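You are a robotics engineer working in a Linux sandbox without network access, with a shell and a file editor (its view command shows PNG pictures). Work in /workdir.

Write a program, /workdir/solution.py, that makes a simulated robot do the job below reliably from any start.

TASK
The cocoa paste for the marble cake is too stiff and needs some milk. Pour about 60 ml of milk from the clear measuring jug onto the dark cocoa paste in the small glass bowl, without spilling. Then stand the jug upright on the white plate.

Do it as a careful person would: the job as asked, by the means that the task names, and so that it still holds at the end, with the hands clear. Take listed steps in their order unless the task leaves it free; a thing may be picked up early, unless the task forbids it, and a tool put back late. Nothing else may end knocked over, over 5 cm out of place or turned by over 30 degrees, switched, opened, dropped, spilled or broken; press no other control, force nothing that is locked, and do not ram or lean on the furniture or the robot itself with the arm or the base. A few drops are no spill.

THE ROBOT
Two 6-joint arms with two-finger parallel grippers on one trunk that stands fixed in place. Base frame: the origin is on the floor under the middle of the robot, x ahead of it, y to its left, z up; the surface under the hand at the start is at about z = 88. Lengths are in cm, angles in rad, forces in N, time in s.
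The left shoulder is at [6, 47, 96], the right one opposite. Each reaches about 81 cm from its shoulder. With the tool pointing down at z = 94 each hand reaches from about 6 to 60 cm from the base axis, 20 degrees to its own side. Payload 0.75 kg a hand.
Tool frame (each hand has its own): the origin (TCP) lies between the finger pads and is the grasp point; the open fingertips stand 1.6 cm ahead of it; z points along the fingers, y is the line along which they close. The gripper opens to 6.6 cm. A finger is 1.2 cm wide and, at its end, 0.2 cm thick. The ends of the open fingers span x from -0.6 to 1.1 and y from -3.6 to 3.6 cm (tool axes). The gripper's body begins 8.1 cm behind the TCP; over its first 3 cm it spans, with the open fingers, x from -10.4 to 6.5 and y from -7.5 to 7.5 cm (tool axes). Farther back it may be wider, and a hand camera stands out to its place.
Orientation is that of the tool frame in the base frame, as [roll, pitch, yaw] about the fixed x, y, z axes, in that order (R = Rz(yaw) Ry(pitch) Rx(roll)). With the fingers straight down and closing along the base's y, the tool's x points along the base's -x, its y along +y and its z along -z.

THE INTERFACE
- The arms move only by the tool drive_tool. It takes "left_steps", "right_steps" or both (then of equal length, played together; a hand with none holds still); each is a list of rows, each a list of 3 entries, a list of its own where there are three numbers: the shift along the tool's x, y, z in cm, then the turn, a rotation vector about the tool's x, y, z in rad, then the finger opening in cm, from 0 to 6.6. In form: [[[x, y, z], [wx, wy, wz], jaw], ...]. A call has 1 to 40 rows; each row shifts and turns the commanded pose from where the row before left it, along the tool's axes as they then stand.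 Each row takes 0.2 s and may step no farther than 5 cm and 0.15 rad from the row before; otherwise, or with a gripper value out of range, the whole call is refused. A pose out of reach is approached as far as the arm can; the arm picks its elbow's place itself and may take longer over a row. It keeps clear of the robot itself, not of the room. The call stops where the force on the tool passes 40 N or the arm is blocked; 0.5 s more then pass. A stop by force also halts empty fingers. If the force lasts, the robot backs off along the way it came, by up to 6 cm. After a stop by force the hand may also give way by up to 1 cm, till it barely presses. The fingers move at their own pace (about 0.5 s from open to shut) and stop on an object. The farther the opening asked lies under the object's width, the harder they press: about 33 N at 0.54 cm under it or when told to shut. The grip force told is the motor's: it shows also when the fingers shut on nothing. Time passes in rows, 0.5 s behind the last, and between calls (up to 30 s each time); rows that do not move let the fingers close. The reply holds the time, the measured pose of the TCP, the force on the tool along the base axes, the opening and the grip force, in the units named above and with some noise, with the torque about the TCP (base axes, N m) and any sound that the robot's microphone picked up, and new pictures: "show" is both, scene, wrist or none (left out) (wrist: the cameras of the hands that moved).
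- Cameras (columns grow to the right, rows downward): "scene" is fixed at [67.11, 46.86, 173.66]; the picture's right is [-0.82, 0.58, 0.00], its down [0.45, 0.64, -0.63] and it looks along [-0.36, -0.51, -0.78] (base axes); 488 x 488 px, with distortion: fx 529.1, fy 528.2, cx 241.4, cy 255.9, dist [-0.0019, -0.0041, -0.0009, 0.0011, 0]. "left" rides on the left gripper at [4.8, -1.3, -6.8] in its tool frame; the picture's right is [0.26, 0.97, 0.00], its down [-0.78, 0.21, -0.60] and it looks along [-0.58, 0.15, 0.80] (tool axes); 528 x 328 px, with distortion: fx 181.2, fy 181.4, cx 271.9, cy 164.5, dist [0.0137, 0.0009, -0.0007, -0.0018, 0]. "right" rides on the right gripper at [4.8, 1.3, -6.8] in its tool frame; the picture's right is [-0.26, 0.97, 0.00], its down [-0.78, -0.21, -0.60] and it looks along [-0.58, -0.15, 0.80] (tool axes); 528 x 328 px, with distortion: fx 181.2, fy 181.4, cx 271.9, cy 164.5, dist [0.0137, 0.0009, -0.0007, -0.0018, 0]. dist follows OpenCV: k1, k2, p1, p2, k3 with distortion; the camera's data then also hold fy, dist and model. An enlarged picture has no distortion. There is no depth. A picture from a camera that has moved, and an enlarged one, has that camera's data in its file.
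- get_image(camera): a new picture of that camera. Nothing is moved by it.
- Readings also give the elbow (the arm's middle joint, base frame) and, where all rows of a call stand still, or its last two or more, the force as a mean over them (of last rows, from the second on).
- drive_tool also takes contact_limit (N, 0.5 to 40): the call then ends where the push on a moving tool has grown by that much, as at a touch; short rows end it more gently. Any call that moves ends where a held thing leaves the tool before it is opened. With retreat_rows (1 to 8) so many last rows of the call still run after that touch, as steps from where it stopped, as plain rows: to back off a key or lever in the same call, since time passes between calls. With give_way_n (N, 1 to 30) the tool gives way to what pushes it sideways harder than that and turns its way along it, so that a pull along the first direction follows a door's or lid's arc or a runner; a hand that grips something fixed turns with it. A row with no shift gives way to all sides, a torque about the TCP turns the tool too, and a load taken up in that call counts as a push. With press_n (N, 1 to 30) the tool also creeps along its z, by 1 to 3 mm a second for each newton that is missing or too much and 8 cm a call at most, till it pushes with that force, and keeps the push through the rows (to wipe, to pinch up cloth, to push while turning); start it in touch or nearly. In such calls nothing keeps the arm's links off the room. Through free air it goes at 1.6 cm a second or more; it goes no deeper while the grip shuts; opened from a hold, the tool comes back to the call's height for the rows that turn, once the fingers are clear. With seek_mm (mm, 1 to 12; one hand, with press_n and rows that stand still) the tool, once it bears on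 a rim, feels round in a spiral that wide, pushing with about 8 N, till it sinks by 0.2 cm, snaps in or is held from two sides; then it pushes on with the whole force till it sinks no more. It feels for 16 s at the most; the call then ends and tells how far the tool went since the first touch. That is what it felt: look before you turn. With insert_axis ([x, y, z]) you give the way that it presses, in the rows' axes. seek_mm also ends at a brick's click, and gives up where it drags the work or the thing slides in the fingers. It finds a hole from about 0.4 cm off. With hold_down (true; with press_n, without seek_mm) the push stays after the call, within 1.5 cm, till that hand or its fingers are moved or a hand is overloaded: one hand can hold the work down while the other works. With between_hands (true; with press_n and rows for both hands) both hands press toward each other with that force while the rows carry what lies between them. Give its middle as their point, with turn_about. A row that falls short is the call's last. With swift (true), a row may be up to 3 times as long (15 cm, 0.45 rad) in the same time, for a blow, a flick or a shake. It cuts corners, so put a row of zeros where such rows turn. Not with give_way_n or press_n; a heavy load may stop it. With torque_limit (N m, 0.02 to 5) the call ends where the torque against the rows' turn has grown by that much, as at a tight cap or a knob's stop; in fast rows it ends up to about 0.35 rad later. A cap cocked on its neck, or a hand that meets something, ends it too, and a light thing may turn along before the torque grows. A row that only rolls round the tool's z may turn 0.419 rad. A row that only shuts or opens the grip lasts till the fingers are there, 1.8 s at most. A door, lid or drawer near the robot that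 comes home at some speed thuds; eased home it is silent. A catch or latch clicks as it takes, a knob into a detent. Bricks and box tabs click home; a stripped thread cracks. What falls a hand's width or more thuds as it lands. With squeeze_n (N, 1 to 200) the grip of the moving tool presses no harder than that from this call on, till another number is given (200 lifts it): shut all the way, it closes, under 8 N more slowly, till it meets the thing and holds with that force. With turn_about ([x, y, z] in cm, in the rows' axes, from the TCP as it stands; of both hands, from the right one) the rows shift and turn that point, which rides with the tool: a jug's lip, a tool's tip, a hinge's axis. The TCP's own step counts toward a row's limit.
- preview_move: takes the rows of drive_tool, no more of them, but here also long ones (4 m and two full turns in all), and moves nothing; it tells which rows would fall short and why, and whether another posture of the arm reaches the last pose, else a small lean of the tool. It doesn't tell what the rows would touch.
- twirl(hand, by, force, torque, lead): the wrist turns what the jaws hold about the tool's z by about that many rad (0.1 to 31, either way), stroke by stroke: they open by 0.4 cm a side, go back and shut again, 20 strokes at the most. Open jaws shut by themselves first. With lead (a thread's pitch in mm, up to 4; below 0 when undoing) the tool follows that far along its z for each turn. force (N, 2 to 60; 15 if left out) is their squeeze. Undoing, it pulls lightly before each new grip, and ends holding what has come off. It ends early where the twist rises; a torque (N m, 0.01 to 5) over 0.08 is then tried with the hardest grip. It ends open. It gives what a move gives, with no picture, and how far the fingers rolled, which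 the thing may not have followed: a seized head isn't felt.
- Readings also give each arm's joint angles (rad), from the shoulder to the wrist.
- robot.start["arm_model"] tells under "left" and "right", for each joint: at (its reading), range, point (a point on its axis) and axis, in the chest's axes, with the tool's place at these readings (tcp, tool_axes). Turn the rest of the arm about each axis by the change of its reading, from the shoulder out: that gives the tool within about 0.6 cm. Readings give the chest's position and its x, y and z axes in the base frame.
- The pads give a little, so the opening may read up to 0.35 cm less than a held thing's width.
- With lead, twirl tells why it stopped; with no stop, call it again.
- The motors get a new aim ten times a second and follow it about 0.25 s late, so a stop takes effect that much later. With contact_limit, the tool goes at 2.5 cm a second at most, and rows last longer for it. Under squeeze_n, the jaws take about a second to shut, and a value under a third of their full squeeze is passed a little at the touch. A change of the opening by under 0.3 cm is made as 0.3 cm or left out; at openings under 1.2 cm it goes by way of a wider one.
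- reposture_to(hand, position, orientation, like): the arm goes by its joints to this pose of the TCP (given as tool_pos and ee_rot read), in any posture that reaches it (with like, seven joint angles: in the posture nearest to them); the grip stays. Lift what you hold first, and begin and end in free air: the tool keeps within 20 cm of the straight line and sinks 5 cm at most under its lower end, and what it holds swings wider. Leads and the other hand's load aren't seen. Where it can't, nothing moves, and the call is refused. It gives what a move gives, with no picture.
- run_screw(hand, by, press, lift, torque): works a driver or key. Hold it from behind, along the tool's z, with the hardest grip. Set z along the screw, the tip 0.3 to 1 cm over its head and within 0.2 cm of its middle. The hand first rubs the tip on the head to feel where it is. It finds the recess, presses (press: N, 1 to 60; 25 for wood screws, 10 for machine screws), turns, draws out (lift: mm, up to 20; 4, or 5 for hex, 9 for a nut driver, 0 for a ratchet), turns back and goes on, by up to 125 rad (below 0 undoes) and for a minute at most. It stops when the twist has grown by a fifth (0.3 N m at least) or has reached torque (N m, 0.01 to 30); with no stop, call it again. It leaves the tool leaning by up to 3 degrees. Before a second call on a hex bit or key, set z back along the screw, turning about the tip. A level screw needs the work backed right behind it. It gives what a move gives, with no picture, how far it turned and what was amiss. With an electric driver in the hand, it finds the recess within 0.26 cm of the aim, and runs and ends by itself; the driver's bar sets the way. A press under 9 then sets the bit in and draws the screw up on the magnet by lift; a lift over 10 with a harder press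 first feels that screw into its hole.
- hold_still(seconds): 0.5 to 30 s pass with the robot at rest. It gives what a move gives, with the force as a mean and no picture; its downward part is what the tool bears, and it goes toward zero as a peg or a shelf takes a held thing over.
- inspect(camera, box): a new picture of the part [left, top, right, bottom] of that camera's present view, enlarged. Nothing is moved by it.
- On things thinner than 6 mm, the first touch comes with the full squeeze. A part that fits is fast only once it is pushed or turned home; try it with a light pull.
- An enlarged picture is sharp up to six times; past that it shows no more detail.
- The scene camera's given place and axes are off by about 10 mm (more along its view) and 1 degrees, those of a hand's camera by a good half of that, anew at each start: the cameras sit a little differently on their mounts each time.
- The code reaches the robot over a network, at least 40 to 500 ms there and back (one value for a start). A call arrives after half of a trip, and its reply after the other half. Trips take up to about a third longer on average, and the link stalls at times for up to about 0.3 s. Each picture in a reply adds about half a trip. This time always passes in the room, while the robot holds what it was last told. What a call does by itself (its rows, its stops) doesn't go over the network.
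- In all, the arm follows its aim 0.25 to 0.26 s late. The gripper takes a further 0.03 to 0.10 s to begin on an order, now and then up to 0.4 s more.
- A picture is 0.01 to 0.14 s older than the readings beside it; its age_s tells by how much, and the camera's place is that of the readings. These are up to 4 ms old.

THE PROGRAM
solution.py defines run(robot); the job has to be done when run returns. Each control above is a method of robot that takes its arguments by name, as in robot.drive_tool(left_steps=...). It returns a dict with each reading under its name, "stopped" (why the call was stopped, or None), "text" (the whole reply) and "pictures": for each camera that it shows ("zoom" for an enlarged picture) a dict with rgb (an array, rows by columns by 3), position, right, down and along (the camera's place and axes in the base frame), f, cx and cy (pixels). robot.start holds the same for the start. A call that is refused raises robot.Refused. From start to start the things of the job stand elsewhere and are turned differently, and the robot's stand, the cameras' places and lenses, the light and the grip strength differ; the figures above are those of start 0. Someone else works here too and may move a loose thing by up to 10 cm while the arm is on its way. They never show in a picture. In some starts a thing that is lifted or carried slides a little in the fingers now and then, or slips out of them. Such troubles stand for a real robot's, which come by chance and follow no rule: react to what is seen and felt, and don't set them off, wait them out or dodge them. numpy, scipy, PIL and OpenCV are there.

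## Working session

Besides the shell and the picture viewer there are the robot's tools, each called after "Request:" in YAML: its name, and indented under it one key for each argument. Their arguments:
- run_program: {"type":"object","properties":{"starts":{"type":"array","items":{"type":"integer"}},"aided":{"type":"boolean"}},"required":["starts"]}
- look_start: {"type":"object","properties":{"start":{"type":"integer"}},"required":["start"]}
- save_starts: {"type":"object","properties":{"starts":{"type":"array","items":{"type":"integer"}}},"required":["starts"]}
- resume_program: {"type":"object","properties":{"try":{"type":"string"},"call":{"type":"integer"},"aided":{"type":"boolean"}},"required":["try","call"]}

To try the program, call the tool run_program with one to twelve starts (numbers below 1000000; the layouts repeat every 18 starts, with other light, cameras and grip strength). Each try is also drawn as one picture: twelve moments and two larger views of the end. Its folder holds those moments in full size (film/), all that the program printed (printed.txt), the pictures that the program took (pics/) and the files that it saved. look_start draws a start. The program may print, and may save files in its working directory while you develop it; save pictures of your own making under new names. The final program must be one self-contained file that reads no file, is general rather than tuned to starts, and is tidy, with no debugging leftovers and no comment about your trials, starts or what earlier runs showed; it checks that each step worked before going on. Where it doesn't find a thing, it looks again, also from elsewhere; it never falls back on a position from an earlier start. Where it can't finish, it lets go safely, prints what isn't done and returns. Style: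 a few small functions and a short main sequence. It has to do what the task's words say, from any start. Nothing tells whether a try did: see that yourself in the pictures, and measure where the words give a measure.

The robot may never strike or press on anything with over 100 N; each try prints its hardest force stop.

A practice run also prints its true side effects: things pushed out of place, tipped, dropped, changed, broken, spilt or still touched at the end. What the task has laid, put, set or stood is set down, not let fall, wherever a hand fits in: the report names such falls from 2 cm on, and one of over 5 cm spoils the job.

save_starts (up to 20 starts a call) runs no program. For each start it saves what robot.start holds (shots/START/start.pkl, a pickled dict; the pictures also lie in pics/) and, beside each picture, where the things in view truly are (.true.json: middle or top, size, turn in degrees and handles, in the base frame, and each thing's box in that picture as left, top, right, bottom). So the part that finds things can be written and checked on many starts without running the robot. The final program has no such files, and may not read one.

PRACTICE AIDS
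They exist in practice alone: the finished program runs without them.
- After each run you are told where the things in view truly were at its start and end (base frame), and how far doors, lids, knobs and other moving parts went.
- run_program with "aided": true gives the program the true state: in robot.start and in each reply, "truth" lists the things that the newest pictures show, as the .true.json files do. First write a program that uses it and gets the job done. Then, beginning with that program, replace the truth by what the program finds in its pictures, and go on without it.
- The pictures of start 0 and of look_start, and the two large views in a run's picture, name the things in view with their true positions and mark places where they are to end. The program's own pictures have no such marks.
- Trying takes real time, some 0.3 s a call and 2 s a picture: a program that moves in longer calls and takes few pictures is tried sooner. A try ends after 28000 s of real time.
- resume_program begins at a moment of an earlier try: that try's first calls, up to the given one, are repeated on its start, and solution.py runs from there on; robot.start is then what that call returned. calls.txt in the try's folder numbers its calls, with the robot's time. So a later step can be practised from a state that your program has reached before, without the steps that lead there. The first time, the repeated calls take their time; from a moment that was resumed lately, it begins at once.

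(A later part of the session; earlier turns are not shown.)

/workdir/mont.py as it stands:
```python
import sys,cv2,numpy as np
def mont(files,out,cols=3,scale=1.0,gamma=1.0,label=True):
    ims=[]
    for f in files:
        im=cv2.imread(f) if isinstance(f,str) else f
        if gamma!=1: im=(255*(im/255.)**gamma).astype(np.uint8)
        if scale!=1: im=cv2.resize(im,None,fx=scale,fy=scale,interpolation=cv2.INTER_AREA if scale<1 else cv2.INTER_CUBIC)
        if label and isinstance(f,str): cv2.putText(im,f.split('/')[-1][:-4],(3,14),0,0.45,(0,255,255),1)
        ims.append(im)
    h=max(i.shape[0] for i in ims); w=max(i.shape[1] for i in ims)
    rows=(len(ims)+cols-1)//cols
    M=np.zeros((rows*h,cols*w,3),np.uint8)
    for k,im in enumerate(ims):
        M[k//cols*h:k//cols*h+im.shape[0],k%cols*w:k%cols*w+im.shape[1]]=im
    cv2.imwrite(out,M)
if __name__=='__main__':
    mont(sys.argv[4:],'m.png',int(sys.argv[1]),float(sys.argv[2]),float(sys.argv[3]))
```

```bash
cd /workdir; cat parts/p3_vision.py parts/p3b_eyes.py
```

```text
# ---------------------------------------------------------------- fitting outlines to pictures

GLASS, WHITE = 0, 1
SCHEDULES, WHITE_BLUR = ((20, 10, 5, 2.5), (10, 5, 2.5), (5, 5, 2.5)), 8
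PRIOR_WEIGHT, EDGE_TRUST = 15, 0.015
RANDOM = np.random.default_rng(0)


def slope(image):
    smooth = cv2.GaussianBlur(image.astype(np.float32), (0, 0), 0.7)
    return cv2.Sobel(smooth, -1, 1, 0, scale=1 / 8) + 1j * cv2.Sobel(smooth, -1, 0, 1, scale=1 / 8)


def blurred(field, width):
    return cv2.GaussianBlur(field.real, (0, 0), width) + 1j * cv2.GaussianBlur(field.imag, (0, 0), width)


class View:
    """A picture without distortion and the edges in it. A pixel is the complex number column + 1j * row.

    An outline is a list of (curve, kind). A GLASS curve matches any faint line; a WHITE one matches an edge
    that has the brighter side on its left.
    """

    def __init__(self, picture):
        self.rgb, self.f, self.centre = picture["rgb"], picture["f"], picture["cx"] + 1j * picture["cy"]
        self.eye = np.array(picture["position"], float)
        self.axes = np.column_stack([picture["right"], picture["down"], picture["along"]])
        self.white, self.fields = self.rgb.min(axis=2), {}
        faint, bold = slope(np.log(self.rgb.mean(axis=2) + 20)), slope((self.white / 255) ** 2)
        self.edges = np.array([faint ** 2 / (abs(faint) ** 2 + 0.03 ** 2), bold / (abs(bold) + 0.04)])
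        self.clear = np.pad(np.ones(np.subtract(self.white.shape, 2)), 1)

    def hide(self, corners):
        """Leave out what lies within this outline in the picture."""
        polygon = np.int32(np.column_stack([corners.real, corners.imag]))
        cv2.polylines(cv2.fillPoly(self.clear, [polygon], 0), [polygon], True, 0, int(self.f / 30))

    def pixels(self, points):
        local = (points - self.eye) @ self.axes
        return self.centre + self.f * (local[..., 0] + 1j * local[..., 1]) / np.maximum(local[..., 2], 1)

    def cells(self, pixels):
        rows, columns = self.white.shape
        return (pixels.imag + 0.5).clip(0, rows - 1).astype(int), (pixels.real + 0.5).clip(0, columns - 1).astype(int)

    def pieces(self, outline):
        """The outline's short pieces in the picture: their middles, normals, weights and kinds."""
        ends = [self.pixels(curve) for curve, _ in outline]
        steps = np.hstack([np.diff(end) for end in ends]) + 1e-9
        kinds = np.hstack([np.full(curve.shape[-2] - 1, kind) for curve, kind in outline])
        middles = np.hstack([end[..., :-1] for end in ends]) + steps / 2
        return middles, -1j * steps / abs(steps), np.minimum(abs(steps), 8) * (1 + kinds), kinds

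    def matcher(self, blur):
        """A function that tells how near to edges pieces with these middles, normals and kinds lie, up to 1."""
        if blur not in self.fields:
            fields = np.array([blurred(field * self.clear, blur) for field in self.edges]) * blur
            self.fields[blur] = fields / np.hypot(abs(fields), 1.2)
        return lambda middles, normals, kinds: (self.fields[blur][(kinds, *self.cells(middles))] / normals ** (2 - kinds)).real

    def profiles(self, middles, normals, kinds, offsets):
        """How well the pieces lie on edges when moved across by these offsets, up to 1."""
        at = middles[:, None] + normals[:, None] * offsets
        both = [sum(cv2.remap(part, np.float32(at.real + side * normals.imag[:, None]),
                              np.float32(at.imag - side * normals.real[:, None]), cv2.INTER_LINEAR) * factor
                    for part, factor in ((field.real, 1), (field.imag, 1j)) for side in (-1, 1)) for field in self.edges]
        match = np.where(kinds[:, None] == GLASS, *both) / (2 * normals ** (2 - kinds))[:, None]
        return match.real.clip(0) * self.clear[self.cells(at)]

    def support(self, outline):
        """For each kind, the share of the outline that lies on an edge. What is hidden counts less."""
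        middles, normals, weights, kinds = self.pieces(outline)
        found = self.profiles(middles, normals, kinds, np.arange(-1.5, 2)).max(axis=1) * weights
        weights = weights * (0.3 + 0.7 * self.clear[self.cells(middles)])
        return [found[kinds == k].sum() / max(weights[kinds == k].sum(), 1) for k in (GLASS, WHITE)]


def linearised(view, model, x):
    """The pieces of the outline model(x), and how their middles move with each number of x."""
    middles, *rest = view.pieces(model(x))
    return middles, *rest, np.array([view.pieces(model(x + 0.02 * e))[0] - middles for e in np.eye(len(x))]) / 0.02


def rough_fit(view, model, x, blurs):
    """Draw random tries and keep the best, on ever less blurred edges."""
    scatter = np.eye(len(x))
    for blur in blurs:
        middles, normals, weights, kinds, moves = linearised(view, model, x)
        match, centre = view.matcher(blur), x
        weights = weights * (1 + kinds * blur / WHITE_BLUR)
        for _ in range(4):
            tries = RANDOM.multivariate_normal(x, scatter, 500)
            scores = match(middles + (tries - centre) @ moves, normals, kinds) @ weights
            best = tries[np.argsort(PRIOR_WEIGHT * (tries ** 2).sum(axis=1) - scores)[:40]]
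            x, scatter = best.mean(axis=0), 0.8 * np.cov(best.T) + 0.3 * scatter
    return x


def fine_fit(view, model, x):
    """Pull each piece of the outline toward the edge beside it, by least squares."""
    offsets = np.arange(-6, 6.1, 0.5)
    for width in (2.0, 1.4, 1.0):
        middles, normals, weights, kinds, moves = linearised(view, model, x)
        across, centre = (moves / normals).real.T, x
        profiles = view.profiles(middles, normals, kinds, offsets) ** 2 + 1e-6
        for _ in range(12):
            near = profiles * np.exp(-0.5 * ((offsets - (across @ (x - centre))[:, None]) / width) ** 2) + 1e-12
            trust = EDGE_TRUST * weights * near.sum(axis=1) / width ** 3
            aims = near @ offsets / near.sum(axis=1) + across @ centre
            x = np.linalg.solve(across.T * trust @ across + np.eye(len(x)), across.T @ (trust * aims))
    return x


def fit(view, model, size):
    """The numbers, each expected within about 1 of zero, for which the outline model(numbers) fits the view best."""
    def score(x):
        middles, normals, weights, kinds = view.pieces(model(x))
        return view.profiles(middles, normals, kinds, np.arange(-1, 1.1, 0.5)).max(axis=1) ** 2 @ weights - PRIOR_WEIGHT * x @ x

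    return max((fine_fit(view, model, rough_fit(view, model, np.zeros(size), blurs)) for blurs in SCHEDULES), key=score)


# ---------------------------------------------------------------- the things' outlines

MILK_FLOOR, MILK_RADIUS, FLARE, WALL = 0.18, 4.8, 0.065, 0.25
HANDLE = np.array([[5.9, 13.26], [7.69, 13.37], [8.18, 13.3], [8.64, 13.11], [9.03, 12.81], [9.33, 12.42],
                   [9.52, 11.96], [9.58, 11.47], [9.26, 3.55]])
HANDLE_FLAT, HANDLE_ROUND = 0.6, 0.45
BEAD_RADIUS, BEAD_HEIGHT, BEAD_ROUND = 8.05, 8.6, 0.4
FINGER = np.array([[1.5, 1.41, -1.4], [0.88, 0.01, 1.7], [0.0, -0.05, 1.7], [-1.57, 0.38, -2.9]])


def unit(vectors):
    return vectors / norm(vectors, axis=-1, keepdims=True)


def ring(radius, height, count=60):
    angles = np.linspace(0, 2 * np.pi, count + 1)
    return np.column_stack([radius * np.cos(angles), radius * np.sin(angles), np.full(count + 1, height)])


def evenly(curve, count):
    lengths = np.r_[0, np.cumsum(norm(np.diff(curve, axis=0), axis=1))]
    return np.column_stack([np.interp(np.linspace(0, lengths[-1], count), lengths, part) for part in curve.T])


def milk_surface(up, ml):
    """The edge of the milk's surface in the jug's frame, where up is the upward direction."""
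    heights = np.linspace(0, JUG_HEIGHT, 800)
    radii, lean = MILK_RADIUS + FLARE * heights, max(norm(up[:2]), 0.003)

    def surplus(level):
        wet = ((level - up[2] * heights) / lean / radii).clip(-1, 1)
        return np.mean(radii ** 2 * (np.arccos(-wet) + wet * np.sqrt(1 - wet ** 2))) * JUG_HEIGHT - max(ml, 3)

    level = brentq(surplus, -7, 16, xtol=1e-5)
    angles = bearing(-up) + np.arccos(np.clip(-level / lean / MILK_RADIUS, -1, 1)) * np.linspace(-1, 1, 90)
    outward = np.column_stack([np.cos(angles), np.sin(angles), 0 * angles])
    foot, wall = MILK_RADIUS * outward, FLARE * outward + [0, 0, 1]
    edge = foot + wall * np.minimum((level - foot @ up) / np.maximum(wall @ up, 0.01), JUG_HEIGHT)[:, None]
    return evenly(np.vstack([edge, edge[:1]]), 71) + [0, 0, MILK_FLOOR]


def handle_outline(eye):
    """Down one side of the flat, rounded handle as the eye sees it, round its end and up the other side."""
    spine = np.insert(evenly(HANDLE, 26), 1, 0, axis=1)
    sides = unit(np.cross(np.gradient(spine, axis=0), spine - eye))
    turn = np.linspace(0, np.pi, 9)[1:-1, None]
    end = np.cos(turn) * sides[-1] + np.sin(turn) * unit(np.cross(spine[-1] - eye, sides[-1]))
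    normals = np.vstack([sides, end, -sides[::-1]])
    flat = np.tanh(4 * normals) * [0, HANDLE_FLAT, 0]
    return np.vstack([spine, np.tile(spine[-1], (7, 1)), spine[::-1]]) + HANDLE_ROUND * normals + flat


def jug_glass(eye):
    """The handle, the rim, the foot's near half and the wall's sides as the eye sees them, all in the jug's frame."""
    from_spout = np.abs(np.linspace(-np.pi, np.pi, 81))
    rim = ring(JUG_RADIUS + 1.24 * np.exp(-(from_spout / 0.303) ** 1.76), JUG_HEIGHT, 80)
    graze = np.arccos(np.clip((MILK_RADIUS + FLARE * eye[2]) / norm(eye[:2]), -1, 1))
    wall = np.linspace([MILK_RADIUS, 0, 0], [MILK_RADIUS + FLARE * 13, 0, 13], 16)
    sides = [(wall + [out, 0, 0]) @ about_z(bearing(eye) + side * graze).T for side in (1, -1) for out in (0, WALL)]
    foot = ring(MILK_RADIUS + WALL, 0.2, 40)[10:31] @ about_z(bearing(-eye)).T
    return [handle_outline(eye), rim, foot, *sides]


def jug_outline(view, jug, ml, up):
    glass = [(apply(jug, curve), GLASS) for curve in jug_glass(apply(inv(jug), view.eye))]
    return glass + [(apply(jug, milk_surface(up @ jug[:3, :3], ml)), WHITE)]


def bowl_outline(view, place):
    """Both sides of the thick bead round the bowl's rim."""
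    bead = ring(BEAD_RADIUS, BEAD_HEIGHT, 70) + place
    sides = BEAD_ROUND * unit(np.cross(np.gradient(bead, axis=0), bead - view.eye))
    return [(bead + sides, GLASS), (bead - sides, GLASS)]


def plate_outline(view, place):
    return [(ring(PLATE_RADIUS, PLATE_HEIGHT) + place, WHITE)]


def finger_outline(tool, gap):
    finger = evenly(FINGER + [0, gap / 2, 0], 50)
    return [(apply(tool, finger * [1, -1, 1]), WHITE), (apply(tool, finger[::-1]), WHITE)]


# ---------------------------------------------------------------- finding the things

Thing = namedtuple("Thing", "name rings outline least_support")
JUG = Thing("jug", [(4.9, 1.6, WHITE), (4.9, 1.6, WHITE), (JUG_RADIUS, JUG_HEIGHT, GLASS)], jug_outline, 0.52)
BOWL = Thing("bowl", [(BEAD_RADIUS, BEAD_HEIGHT, GLASS)], bowl_outline, 0.6)
PLATE = Thing("plate", [(PLATE_RADIUS, PLATE_HEIGHT, WHITE)], plate_outline, 0.3)
Sighting = namedtuple("Sighting", "jug ml glass white")
Doubt = namedtuple("Doubt", "level height degrees ml")
USUAL_ML, PLAIN_SUPPORT = 115.0, 0.65


def search(view, thing, near, others):
    """The place on the table where the thing's rings match best: near its last place, if any, and off the others."""
    places = np.mgrid[22:84:0.5, -46:44:0.5, TABLE:TABLE + 1].reshape(3, -1).T
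    for other in others:
        places = places[norm(places - other, axis=1) > 13.5]
    if near is not None:
        places = places[norm(places - near, axis=1) < 14]
    middles, normals, _, kinds = view.pieces([(places[:, None] + ring(r, z, 30), kind) for r, z, kind in thing.rings])
    seen = view.clear[view.cells(middles)].sum(axis=1)
    scores = view.matcher(2)(middles, normals, kinds).sum(axis=1) / seen.clip(0.6 * len(kinds))
    if thing is BOWL and near is None:
        scores -= view.white[view.cells(view.pixels(places[:, None] + ring(2, 3, 8)))].mean(axis=1) / 400
    return places[np.argmax(scores)]


def fit_round(view, thing, guess):
    """The bowl's or the plate's place, and how well its outline is seen there."""
    def place(x):
        return guess + [x[0], x[1], 0] + x[2] * unit(guess - view.eye)

    found = place(fit(view, lambda x: thing.outline(view, place(x)), 3))
    return found, max(view.support(thing.outline(view, found)))


def fit_jug(view, guess, ml, doubt, held=False, outline=jug_outline):
    """A sighting of the jug near the guess. Unless it is held, its milk is taken to lie flat in it."""
    def state(x):
        turn = pose(GRIP_POINT, turned(rad(doubt.degrees) * x[3:6])) @ pose(-GRIP_POINT)
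        jug = pose(x[:3] * [doubt.level, doubt.level, doubt.height]) @ guess @ turn
        return jug, ml + doubt.ml * x[6], unit(np.r_[0.012 * x[7:], 1]) if held else jug[:3, 2]

    found = state(fit(view, lambda x: outline(view, *state(x)), 7 + 2 * held))
    return Sighting(*found[:2], *view.support(outline(view, *found)))


def fit_standing_jug(view, place, ml):
    """First the jug's round body, then the way its handle points, then all of it."""
    def without_handle(*state):
        return jug_outline(*state)[1:]

    def handle_match(jug):
        middles, normals, weights, kinds = view.pieces(jug_outline(view, jug, body.ml, jug[:3, 2])[:2])
        return match(middles, normals, kinds) @ weights / np.sqrt(weights.sum())

    body = fit_jug(view, standing(place, 0), ml, Doubt(1.2, 1.2, 1, 25), outline=without_handle)
    match = view.matcher(2)
    guess = max((body.jug @ pose(rotation=about_z(yaw)) for yaw in rad(np.arange(0, 360, 2))), key=handle_match)
    return fit_jug(view, guess, body.ml, Doubt(0.5, 0.5, 1.5, 15))


class Eyes:
    """The cameras. offset: how far each has been found to sit from its given place, in its own axes."""

    def __init__(self, robot, arms):
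        self.robot, self.arms = robot, arms
        self.first = {camera: View(picture) for camera, picture in robot.start["pictures"].items()}
        self.first_tool = {hand: arm.tool for hand, arm in arms.items()}
        self.offset = {camera: np.zeros(3) for camera in self.first}

    def box(self, camera, point):
        """The part of the camera's picture that shows a jug's length round the point; all of it if there is none."""
        view = self.first[camera]
        size = np.array(view.white.shape[::-1])
        if point is None:
            return 0, 0, *size
        if camera in self.arms:
            point = apply(self.first_tool[camera] @ inv(self.arms[camera].tool), point)
        point = point - view.axes @ self.offset[camera]
        pixel, half = view.pixels(point), size * min(12.5 * view.f / norm(point - view.eye) / size.min(), 0.5)
        middle = np.clip([pixel.real, pixel.imag], half, size - half)
        return *(middle - half), *(middle + half)

    def picture(self, camera, point=None):
        reply = self.robot.inspect(camera=camera, box=[int(side) for side in self.box(camera, point)])
        view = View(reply["pictures"]["zoom"])
        view.eye += view.axes @ self.offset[camera]
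        return view

    def look(self, camera, point=None):
        """All that the camera sees, or a close-up round the point, without the hand's own fingers."""
        view = self.picture(camera, point)
        if camera in self.arms:
            for curve, _ in finger_outline(self.arms[camera].tool, self.arms[camera].gap):
                edge = view.pixels(curve)
                view.hide(np.r_[edge[0] + 60 * (edge[0] - edge[1]), edge, edge[-1] + 60 * (edge[-1] - edge[-2])])
        return view

    def correct_scene(self, shift):
        self.offset["scene"] += shift @ self.first["scene"].axes

    def calibrate(self, hand):
        """Find where the hand's camera sits, from the fingers that it sees against the wall."""
        def fingers(x):
            return finger_outline(pose(-0.5 * x) @ self.arms[hand].tool, self.arms[hand].gap)

        view = self.picture(hand)
        x = fit(view, fingers, 3)
        if view.support(fingers(x))[WHITE] > 0.25:
            self.offset[hand] += 0.5 * x @ view.axes

    def sight(self, thing, camera, place, ml):
        """The thing's pose about this place, and how well its outline is seen there."""
        view = self.look(camera, place + [0, 0, thing.rings[-1][1] / 2])
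        if thing is JUG:
            seen = fit_standing_jug(view, place, ml)
            return seen.jug, 0.75 * seen.glass + 0.25 * seen.white
        place, support = fit_round(view, thing, place)
        return pose(place), support

    def find(self, thing, camera, near=None, others=(), ml=USUAL_ML):
        """The thing's pose on the table, or None if this camera doesn't show it."""
        found, support = (None, 0) if near is None else self.sight(thing, camera, near, ml)
        if support < PLAIN_SUPPORT or norm(found[:2, 3] - near[:2]) > 2:
            searched = self.sight(thing, camera, search(self.look(camera), thing, near, others), ml)
            found, support = max((found, support), searched, key=lambda sighting: sighting[1])
        return found if support > thing.least_support else None
```

```bash
cd /workdir; cat parts/p4_arm.py parts/p5_job.py
```

```text
# ---------------------------------------------------------------- moving an arm

class Arm:
    """One arm. tool is the pose that it reads and aim the one that it was told; the soft joints keep them apart."""

    def __init__(self, robot, hand):
        self.robot, self.hand, self.jaw = robot, hand, OPEN
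        self.read(robot.start)
        self.aim = self.tool

    def read(self, reply):
        axes = Rotation.from_euler("xyz", reply[self.hand + "_ee_rot"]).as_matrix()
        self.tool, self.gap = pose(reply[self.hand + "_tool_pos"], axes), reply[self.hand + "_finger_gap"]

    def holds(self):
        return self.jaw == 0 and 0.2 < self.gap < 1.7

    def drive(self, aims):
        """Play one row for each pose."""
        for first in range(0, len(aims), 40):
            part = aims[first:first + 40]
            steps = [inv(a) @ b for a, b in zip([self.aim] + part, part)]
            rows = [[step[:3, 3].tolist(), turn_of(step[:3, :3]).tolist(), self.jaw] for step in steps]
            reply = self.robot.drive_tool(**{self.hand + "_steps": rows})
            self.read(reply)
            self.aim = self.tool if reply["stopped"] else part[-1]
            if reply["stopped"]:
                raise Trouble(f"the {self.hand} arm was stopped: {reply['stopped']}")
            if self.jaw == 0 and not self.holds():
                raise Trouble("the handle is not between the fingers")

    def follow(self, path, pace):
        """Go along a path, starting and ending gently, by at most pace cm or a like turn in a row."""
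        marks = np.linspace(0, 1, 41)
        tools = [path(u) for u in marks]
        efforts = [max(norm((b - a)[:3, 3]), 30 * norm(turn_of(a[:3, :3].T @ b[:3, :3])),
                       20 * abs(wrapped(joints(self.hand, b) - joints(self.hand, a))).max())
                   for a, b in zip(tools, tools[1:])]
        total = np.r_[0, np.cumsum(efforts)] / pace
        shares = np.linspace(0, 1, int(1.5 * total[-1]) + 3)[1:]
        if total[-1] > 0.01:
            self.drive([path(u) for u in np.interp(shares ** 2 * (3 - 2 * shares) * total[-1], total, marks)])

    def settle(self, goal, within):
        """Bring the pose that is read to the goal, without leading it by more than friction explains."""
        for _ in range(7):
            if apart(self.tool, goal) < within:
                return
            self.follow(line(self.aim, carried_along(self.aim, self.tool, goal)), SLOW)
            if apart(self.tool, self.aim) > MOST_LEAD:
                return

    def set_jaw(self, opening):
        self.jaw = opening
        self.drive([self.aim] * 5)


# ---------------------------------------------------------------- the job

ML_PER_RAD = 550.0
LOOSE, SLID = Doubt(0.8, 0.8, 4, 15), Doubt(1.5, 1.5, 7, 15)


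def brimming_tilt(ml):
    """The tilt at which this much milk reaches the lip."""
    return rad(81) - ml / ML_PER_RAD


def tilt_of(jug):
    return np.arccos(min(jug[2, 2], 1))


def yaw_of(jug):
    """The way that the handle points, also when the jug is tilted to pour."""
    return bearing(np.cross(jug[:3, 1], [0, 0, 1]))


class Job:
    """What is known so far, and the steps. held is the jug's pose in the tool of the arm that has it."""

    def __init__(self, robot):
        self.arms = {hand: Arm(robot, hand) for hand in SHOULDER}
        self.eyes = Eyes(robot, self.arms)
        self.layout = self.arm = self.grip = self.held = self.ml_to_keep = None
        self.way_out, self.ml, self.poured, self.clarity = [], USUAL_ML, False, 1.0

    # looking

    def find(self, thing, near=None, others=()):
        """The thing's pose, from the scene camera or else from a free hand's camera."""
        found = self.eyes.find(thing, "scene", near, others, self.ml)
        for arm in self.arms.values():
            if found is None and arm is not self.arm:
                arm.follow(swing(arm.hand, arm.aim, lookout(arm.hand)), FAST)
                found = self.eyes.find(thing, arm.hand, near, others, self.ml)
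                arm.follow(swing(arm.hand, arm.aim, parked(arm.hand)), FAST)
        if found is None:
            raise Trouble(f"the {thing.name} is not to be seen")
        return found

    def place_of(self, thing, near=None, others=()):
        return np.r_[self.find(thing, near, others)[:2, 3], TABLE]

    def survey(self):
        """Clear the view, check the hands' cameras and find the three things."""
        for arm in self.arms.values():
            arm.set_jaw(NARROW)
            arm.follow(swing(arm.hand, arm.aim, parked(arm.hand)), FAST)
            self.eyes.calibrate(arm.hand)
        plate = self.place_of(PLATE)
        jug = self.find(JUG, others=[plate])
        self.eyes.correct_scene(np.array([0, 0, np.clip(TABLE - jug[2, 3], -2.5, 2.5)]))
        bowl = self.place_of(BOWL, others=[plate, jug[:3, 3]])
        self.layout = Layout(self.eyes.first["scene"].eye, standing(jug[:3, 3], yaw_of(jug)), bowl, plate)

    def look_round(self):
        """Find again what stands on the table."""
        layout = self.layout
        layout.bowl, layout.plate = self.place_of(BOWL, layout.bowl), self.place_of(PLATE, layout.plate)
        jug = self.find(JUG, layout.jug[:3, 3], [layout.bowl])
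        layout.jug = standing(jug[:3, 3], yaw_of(jug))

    def check_place(self, thing, may_be_hidden=False):
        """Look whether the bowl or the plate is still where it was."""
        before = getattr(self.layout, thing.name)
        found = self.eyes.find(thing, "scene", before) if may_be_hidden else self.find(thing, before)
        if found is not None:
            setattr(self.layout, thing.name, np.r_[found[:2, 3], TABLE])
            if norm(found[:2, 3] - before[:2]) > 3:
                raise Moved(f"the {thing.name} has been moved")

    def aim_at_handle(self, jug, doubt, least_support):
        """The standing jug's pose as the hand's camera sees it. The arm's readings may make it lean."""
        view = self.eyes.look(self.arm.hand, apply(jug, MIDDLE))
        for widening in (1, 1.5):
            seen = fit_jug(view, jug, self.ml, Doubt(*np.multiply(doubt, widening)))
            handle = view.support(jug_outline(view, seen.jug, seen.ml, seen.jug[:3, 2])[:1])[GLASS]
            if np.mean(sorted([handle, seen.glass, seen.white])[1:]) > least_support and apart(seen.jug, jug) < 9:
                return seen.jug
        raise Trouble("the jug is not before the hand")

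    def watch(self, doubt):
        """A sighting of the held jug, which corrects held. If it fits worse than the last, the jug may have slid."""
        view = self.eyes.look("scene", apply(self.arm.tool @ self.held, MIDDLE))
        best = None
        for held, doubt in (self.held, doubt), (self.held, SLID), (inv(in_hand(self.grip.side)), LOOSE):
            if best is None or best.glass < self.clarity - 0.06:
                seen = fit_jug(view, self.arm.tool @ held, self.ml, doubt, held=True)
                best = seen if best is None or seen.glass > best.glass + 0.03 else best
        if best.glass < 0.5:
            return None
        self.held, self.clarity = inv(self.arm.tool) @ best.jug, best.glass
        return best

    # taking the jug and setting it down

    def travel(self, tool, hover=0.0):
        load = [apply(self.held, JUG_HULL)] if self.grip else []
        for path in passage(self.arm.hand, self.arm.aim, tool, self.layout, load, hover):
            self.arm.follow(path, STEADY if self.grip else FAST)

    def pick_up(self, grip):
        """Put one finger through the handle, guided by the hand's camera, and close."""
        self.arm = arm = self.arms[grip.hand]
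        jug, tool_on_jug = self.layout.jug, in_hand(grip.side)
        self.travel(jug @ tool_on_jug @ STAND_OFF, HOVER)
        self.check_place(BOWL, may_be_hidden=True)
        jug = self.aim_at_handle(jug, Doubt(2, 1, 3, 15), 0.57)
        arm.follow(line(arm.aim, jug @ tool_on_jug @ STAND_OFF), STEADY)
        self.way_out = [arm.aim]
        jug = self.aim_at_handle(jug, Doubt(0.9, 0.7, 2.5, 15), 0.52)
        for _ in range(3):
            arm.settle(backed(jug @ tool_on_jug, 4.5), 0.3)
            jug = self.aim_at_handle(jug, Doubt(0.6, 0.5, 1.2, 15), 0.42)
            if apart(arm.tool, backed(jug @ tool_on_jug, 4.5)) < 0.7:
                break
        self.way_out.append(arm.aim)
        arm.settle(jug @ tool_on_jug, 0.2)
        arm.set_jaw(0.0)
        self.grip, self.held, self.layout.jug = grip, inv(tool_on_jug), None
        self.align_scene()

    def align_scene(self):
        """Where the scene camera and the arm that has just taken the jug disagree, lay half of it on the camera."""
        jug = self.arm.tool @ self.held
        seen = fit_jug(self.eyes.look("scene", apply(jug, MIDDLE)), jug, self.ml, Doubt(1.8, 1, 3, 15))
        if seen.glass > 0.55:
            error = (apply(jug, GRIP_POINT) - apply(seen.jug, GRIP_POINT)) * [0.5, 0.5, 0]
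            self.eyes.correct_scene(error)
            self.layout.shift(error)

    def carry(self, jug, hover=0.0):
        if self.tilted() > rad(20):
            self.tilt(-self.tilted(), STEADY)
        self.check_place(BOWL, may_be_hidden=True)
        self.travel(jug @ in_hand(self.grip.side), hover)
        self.clarity = 0.8

    def put_down(self, place):
        """Lower the jug upright onto this place from a little above it, and let go of it."""
        for height in (4, 2.5):
            self.watch(LOOSE)
            jug = standing(place, yaw_of(self.arm.tool @ self.held), place[2])
            self.arm.settle(raised(jug, height) @ inv(self.held), 0.4)
        self.arm.settle(raised(jug, -0.2) @ inv(self.held), 0.3)
        self.withdraw()

    def withdraw(self):
        """Open the hand, draw it out of the handle and park it."""
        arm = self.arm
        if self.grip:
            jug = arm.tool @ self.held
            self.grip, self.layout.jug = None, standing(jug[:3, 3], yaw_of(jug))
            self.way_out = [arm.tool @ STAND_OFF, backed(arm.tool, 4.5)]
        arm.set_jaw(NARROW)
        while self.way_out:
            arm.follow(line(arm.aim, self.way_out.pop()), SLOW)
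        self.travel(parked(arm.hand))
        self.arm = None

    def rest_jug(self, jug):
        self.carry(jug, HOVER)
        self.put_down(jug[:3, 3])

    def take_jug(self):
        """Get the jug into a grip that serves for the next step, setting it down between grips."""
        for _ in range(5):
            if self.grip is None:
                self.pick_up(Routes(self.layout, self.poured).first_grip())
            rest = Routes(self.layout, self.poured).resting_pose(self.grip)
            if rest is None:
                return
            self.rest_jug(rest)
            self.look_round()
        raise Trouble("no grip has been found that serves")

    def let_go(self):
        """Stand the jug on a free part of the table, if it is in a hand, and take the hand away."""
        if self.grip and self.arm.holds():
            self.rest_jug(min(resting_poses(self.layout), key=lambda jug: standing_cost(self.grip, jug, self.layout)))
        elif self.arm:
            self.withdraw()

    # pouring

    def tilted(self):
        return tilt_of(self.arm.tool @ self.held)

    def tilt(self, angle, pace):
        """Tilt the jug toward its spout by so much more."""
        def tool(u):
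            return pouring(self.layout.bowl, yaw_of(jug), tilt_of(jug) + u * angle) @ inv(self.held)

        jug, aim = self.arm.tool @ self.held, self.arm.aim
        self.arm.follow(lambda u: carried_along(aim, tool(0), tool(u)), pace)

    def measure(self, doubt):
        """Let the milk come to rest, then read how much is in the tilted jug."""
        self.arm.drive([self.arm.aim] * 6)
        seen = self.watch(doubt)
        if seen is None or seen.white < 0.35:
            raise Trouble("the milk in the jug is not to be seen")
        self.ml = seen.ml

    def bring_to_brim(self, yaw):
        """Tilt the jug, its lip over the middle of the bowl, till the milk is nearly there. Tells how much it holds."""
        self.watch(LOOSE)
        self.arm.settle(pouring(self.layout.bowl, yaw, 0) @ inv(self.held), 1.5)
        self.tilt(rad(42), STEADY)
        self.measure(Doubt(0.8, 0.8, 4, 25))
        readings = []
        for margin in rad([9, 6, 4.5, 3.2]):
            if margin > rad(5):
                self.check_place(BOWL, may_be_hidden=True)
            self.arm.settle(pouring(self.layout.bowl, yaw, brimming_tilt(self.ml) - margin) @ inv(self.held), 0.25)
            self.measure(Doubt(0.3, 0.3, 1.5, 12))
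            readings.append(self.ml)
        return np.median(readings[1:])

    def trickle(self):
        """Tilt by small steps till the milk in the jug is down to what it is to keep, then stop the flow."""
        for _ in range(30):
            if self.ml < self.ml_to_keep + 2.5:
                break
            to_go = brimming_tilt(self.ml_to_keep) - max(self.tilted(), brimming_tilt(self.ml))
            self.tilt(np.clip(0.65 * to_go, rad(0.35), rad(2.2)), SLOW / 3)
            self.measure(Doubt(0.15, 0.15, 0.7, 15))
        self.poured = self.ml < self.ml_to_keep + 2.5
        self.tilt(-rad(7), SLOW)

    def pour(self):
        yaw = pour_plan(self.grip, self.layout)[1]
        self.carry(pouring(self.layout.bowl, yaw, 0))
        self.check_place(BOWL)
        full = self.bring_to_brim(yaw)
        if self.ml_to_keep is None:
            self.ml_to_keep = full - WANTED_ML
        self.trickle()
        self.measure(Doubt(0.3, 0.3, 1.5, 8))
        self.poured = self.ml < self.ml_to_keep + 8
        if not self.poured:
            raise Trouble("too little milk has run out")
        print(f"Poured {self.ml_to_keep + WANTED_ML - self.ml:.0f} ml.")
        self.tilt(-self.tilted(), STEADY)

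    def stand_on_plate(self):
        self.carry(standing(self.layout.plate, plate_plan(self.grip, self.layout)[1], TABLE + PLATE_FLOOR), HOVER)
        self.check_place(PLATE)
        self.put_down(self.layout.plate + [0, 0, PLATE_FLOOR])

    def is_done(self):
        """Whether the milk is poured and the jug is seen to stand upright within the plate's rim."""
        if self.grip or not self.poured:
            return False
        jug = self.find(JUG, self.layout.jug[:3, 3])
        return norm(jug[:2, 3] - self.layout.plate[:2]) < 3.5 and tilt_of(jug) < rad(6)


def run(robot):
    job, must_let_go = Job(robot), False
    for _ in range(ATTEMPTS):
        try:
            if must_let_go:
                job.let_go()
            if job.layout is None:
                job.survey()
            elif job.grip is None:
                job.look_round()
            if not job.poured:
                job.take_jug()
                job.pour()
            if not job.is_done():
                job.take_jug()
                job.stand_on_plate()
            if job.is_done():
                return
        except (Trouble, robot.Refused) as trouble:
            print(f"Trying again: {trouble}.")
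            must_let_go = not (job.grip and isinstance(trouble, Moved))
    with suppress(Trouble, robot.Refused):
        job.let_go()
    print("Not done:", "standing the jug on the plate." if job.poured else "pouring the milk and standing the jug on the plate.")
```

```bash
cd /workdir; sed -n 150,260p runs/019_start214/dev.txt | cut -c1-200 | grep -v '^right_\|^left_' ; cat runs/019_start214/printed.txt | head -30; echo; cat parts/devlog.py 2>/dev/null || cat devlog.py; cat dev.py; cat build.sh
```

```text
 366.3   o081 watch [33.16 39.79 92.45] yaw 35.0 tilt 8.8 ml 147.5 g 0.20 w 0.08 moved 0.8 7deg 
 371.8 STOPPED time: 371.8
 371.8 let_go
 371.8 carry [34.41 41.52 88.  ] yaw 30.0 tilt 0.0 6.0
 371.8   o082 bowl [68.8  45.54 87.69] 0.70 
 379.3 put_down [34.41 41.52 88.  ]
 379.3   o083 watch [35.11 41.85 94.62] yaw 28.0 tilt 10.8 ml 151.5 g 0.22 w 0.16 moved 1.5 6deg 
 379.3   o084 watch [33.16 45.77 92.13] yaw 22.0 tilt 7.1 ml 156.3 g 0.45 w 0.12 moved 4.0 16deg 
 379.3   o085 watch [33.19 45.48 91.96] yaw 22.1 tilt 6.5 ml 151.4 g 0.45 w 0.12 moved 2.7 9deg 
 384.3     settle 1 calls, off 0.28 [0.12 0.23 0.11] lead [-0.09 -0.19 -0.49] 1.3deg F [-7.2, -2.8, 1.5] gap 0.80
 384.3   o086 watch [34.3  42.19 91.42] yaw 29.2 tilt 4.4 ml 146.0 g 0.23 w 0.12 moved 1.6 4deg 
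 384.3   o087 watch [33.39 46.18 90.77] yaw 30.3 tilt 7.2 ml 140.7 g 0.30 w 0.04 moved 3.7 8deg 
 384.3   o088 watch [33.12 40.03 92.02] yaw 35.0 tilt 8.3 ml 147.2 g 0.21 w 0.05 moved 0.7 6deg 
 389.2 STOPPED time: 389.2
 389.2 end; calls 185 real 1029 s
Trying again: the bowl is not to be seen.
Trying again: the bowl has been moved.
Trying again: the bowl has been moved.
Trying again: the bowl is not to be seen.
Trying again: the left arm was stopped: stopped in row 3 (left hand): the force on the tool passed its limit at 40 N (the readings are from after the stop); the commanded pose is now the measured one.
Trying again: the left arm was stopped: stopped in row 3 (left hand): the force on the tool passed its limit at 41 N (the readings are from after the stop); the commanded pose is now the measured one.
Not done: pouring the milk and standing the jug on the plate.



# ======== development logging
import pickle, time
np.set_printoptions(precision=2, suppress=True, linewidth=200)
deg = np.degrees
LOG = {"n": 0, "fits": [], "reply": None, "job": None}
_out = open("dev.txt", "w")


def note(*a):
    print("%6.1f" % LOG["reply"]["time"], *a, file=_out, flush=True)


def describe(J):
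    return "%s yaw %.1f tilt %.1f" % (J[:3, 3], deg(bearing(J[:3, 0])), deg(tilt_of(J)))


def true_text(name="measuring jug"):
    for t in LOG["reply"].get("truth") or []:
        if t["name"] == name:
            return "TRUE %s yaw %s tilt %s z %s" % (t["centre"], t.get("yaw"), t.get("tilt"), t.get("foot_top_z"))
    return ""


def draw(view, outline, text):
    im = (255 * (view.rgb[:, :, ::-1] / 255) ** 0.7).astype(np.uint8).copy()
    im[view.clear == 0] //= np.array([1, 2, 2], np.uint8)
    for c, k in outline:
        for u in view.pixels(c):
            if abs(u) < 3000:
                cv2.circle(im, (int(u.real * 16), int(u.imag * 16)), 14, [(0, 255, 0), (255, 0, 255)][k], -1, cv2.LINE_AA, 4)
    cv2.putText(im, text, (3, 36), 0, 0.6, (0, 255, 255), 1, cv2.LINE_AA)
    cv2.imwrite("o%03d.jpg" % LOG["n"], im)


def packed(view):
    return dict(png=cv2.imencode(".png", view.rgb)[1], position=view.eye.copy(), right=view.axes[:, 0], down=view.axes[:, 1], along=view.axes[:, 2],
                f=view.f, cx=view.centre.real, cy=view.centre.imag, clear=np.packbits(view.clear > 0))


_fit_jug, _fit_round, _run = fit_jug, fit_round, run


def fit_jug(view, guess, ml, doubt, held=False, outline=jug_outline):
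    s = _fit_jug(view, guess, ml, doubt, held, outline)
    if outline is jug_outline:
        LOG["n"] += 1
        who = [f.name for f in __import__("traceback").extract_stack()[-4:-1]]
        note("  o%03d" % LOG["n"], who[-1][:6], describe(s.jug), "ml %.1f g %.2f w %.2f" % s[1:], "moved %.1f %.0fdeg" % (
            norm(apply(s.jug, GRIP_POINT) - apply(guess, GRIP_POINT)), deg(norm(turn_of(s.jug[:3, :3].T @ guess[:3, :3])))), true_text())
        draw(view, jug_outline(view, s.jug, s.ml, np.array([0, 0, 1.]) if held else s.jug[:3, 2]), "%.0f ml t%.1f g%.2f w%.2f" % (s.ml, deg(tilt_of(s.jug)), s.glass, s.white))
        job = LOG["job"]
        LOG["fits"].append(dict(n=LOG["n"], who=who, pic=packed(view), guess=guess, ml=ml, doubt=tuple(doubt), held=held, seen=tuple(s),
                                truth=LOG["reply"].get("truth"), tool=job.arm and job.arm.tool, gap=job.arm and job.arm.gap))
    return s


def fit_round(view, thing, guess):
    p, s = _fit_round(view, thing, guess)
    LOG["n"] += 1
    note("  o%03d" % LOG["n"], thing.name, p, "%.2f" % s, true_text({"bowl": "small glass bowl", "plate": "side plate"}[thing.name]))
    draw(view, thing.outline(view, p), "%s %.2f" % (thing.name, s))
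    LOG["fits"].append(dict(n=LOG["n"], who=[thing.name], pic=packed(view), guess=guess, seen=(p, s), truth=LOG["reply"].get("truth")))
    return p, s


def traced(cls, name):
    inner = getattr(cls, name)

    def outer(self, *a, **k):
        note(name, *[describe(x) if getattr(x, "shape", 0) == (4, 4) else getattr(x, "name", x) for x in a])
        return inner(self, *a, **k)
    setattr(cls, name, outer)


for _name in ("survey", "look_round", "pick_up", "carry", "put_down", "withdraw", "let_go", "pour", "trickle", "stand_on_plate"):
    traced(Job, _name)
_settle, _set_jaw, _init = Arm.settle, Arm.set_jaw, Job.__init__


def settle(self, goal, within):
    c = LOG["calls"]
    _settle(self, goal, within)
    note("    settle %d calls, off %.2f" % (LOG["calls"] - c, apart(self.tool, goal)), (self.tool - goal)[:3, 3], "lead", (self.aim - self.tool)[:3, 3],
         "%.1fdeg" % deg(norm(turn_of(self.aim[:3, :3].T @ self.tool[:3, :3]))), "F", LOG["reply"][self.hand + "_contact_force"], "gap %.2f" % self.gap)


def set_jaw(self, o):
    try:
        _set_jaw(self, o)
    finally:
        note("    jaw", self.hand, o, "gap %.2f" % self.gap, self.tool[:3, 3], true_text())


def init(self, robot):
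    LOG["job"] = self
    _init(self, robot)


Arm.settle, Arm.set_jaw, Job.__init__ = settle, set_jaw, init


def snap(name):
    inner = getattr(Job, name)

    def outer(self):
        if self.grip:
            LOG["snaps"] = LOG.get("snaps", 0) + 1
            rgb = self.eyes.robot.inspect(camera=self.arm.hand, box=[140, 80, 400, 260])["pictures"]["zoom"]["rgb"][:, :, ::-1].copy()
            cv2.putText(rgb, "%s %s %.2f" % (name, self.arm.hand, self.arm.gap), (3, 36), 0, 0.6, (0, 255, 255), 1, cv2.LINE_AA)
            cv2.imwrite("g%02d.jpg" % LOG["snaps"], rgb)
        return inner(self)
    setattr(Job, name, outer)


snap("align_scene")
snap("withdraw")


class Spy:
    def __init__(self, robot):
        self.robot, self.start, self.Refused = robot, robot.start, robot.Refused
        LOG["reply"], LOG["calls"] = dict(robot.start), 0

    def __getattr__(self, name):
        def call(**k):
            r = getattr(self.robot, name)(**k)
            LOG["calls"] += 1
            LOG["reply"].update({k: v for k, v in r.items() if v is not None})
            for t in r.get("truth") or []:
                old = LOG.setdefault("where", {}).get(t["name"])
                c = np.array(t.get("centre") or t.get("top") or [0, 0, 0], float)
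                if old is not None and norm(old - c) > 1.5 and not (t["name"] == "measuring jug" and LOG["job"].grip):
                    note("SHIFT", t["name"], old, c, "after", name)
                LOG["where"][t["name"]] = c
            if r.get("stopped"):
                note("STOPPED", r["text"][:600])
            for line_ in r["text"].splitlines():
                if "sound" in line_ or "heard" in line_:
                    note("SOUND", line_[:200])
            return r
        return call


def run(robot):
    t0 = time.time()
    try:
        _run(Spy(robot))
    finally:
        note("end; calls", LOG["calls"], "real %.0f s" % (time.time() - t0))
        pickle.dump(LOG["fits"], open("fits.pkl", "wb"))
import pickle,json,time,sys,glob,os
for _p in sorted(glob.glob('/workdir/parts/p*.py')): exec(compile(open(_p).read(),_p,'exec'))
from mont import mont
np.set_printoptions(precision=2,suppress=True,linewidth=200)
deg=np.degrees
def load(path):
    d=json.load(open(path+'.json')); d['rgb']=cv2.imread(path+'.png')[:,:,::-1].copy()
    for k in ('position','right','down','along'): d[k]=np.array(d[k])
    return d
def overlay(view,outline,s=1.6,gamma=.7,text=''):
    im=cv2.resize((255*(view.rgb[:,:,::-1]/255)**gamma).astype(np.uint8),None,fx=s,fy=s,interpolation=cv2.INTER_CUBIC)
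    for c,k in outline:
        for u in view.pixels(c):
            if abs(u)<3000: cv2.circle(im,(int(((u.real+.5)*s-.5)*16),int(((u.imag+.5)*s-.5)*16)),16,[(0,255,0),(255,0,255)][k],-1,cv2.LINE_AA,4)
    cv2.putText(im,text,(3,16),0,0.55,(0,255,255),1,cv2.LINE_AA)
    return im
def jug_true(t):
    y=rad(t['yaw']); return standing(np.array(t['centre'])-1.4*about_z(y)[:,0],y)
def zooms(): return [pickle.load(open(f'/workdir/data/z{i}.pkl','rb')) for i in range(18)]
def unpack(f):
    p=dict(f['pic']); p['rgb']=cv2.imdecode(p['png'],1); v=View(p); v.clear=np.unpackbits(p['clear'])[:v.clear.size].reshape(v.clear.shape).astype(float); return v
def fits(pattern):
    for d in sorted(glob.glob('/workdir/runs/'+pattern+'/fits.pkl')):
        for f in pickle.load(open(d,'rb')): f['run']=d.split('/')[-2]; yield f
#!/bin/bash
cd /workdir
cat parts/p1_geo.py parts/p2_plan.py parts/p3_vision.py parts/p3b_eyes.py parts/p4_arm.py parts/p5_job.py > solution.py
[ "$1" = dev ] && cat devlog.py >> solution.py
python3 -c "import ast;ast.parse(open('solution.py').read())" && wc -l solution.py
```

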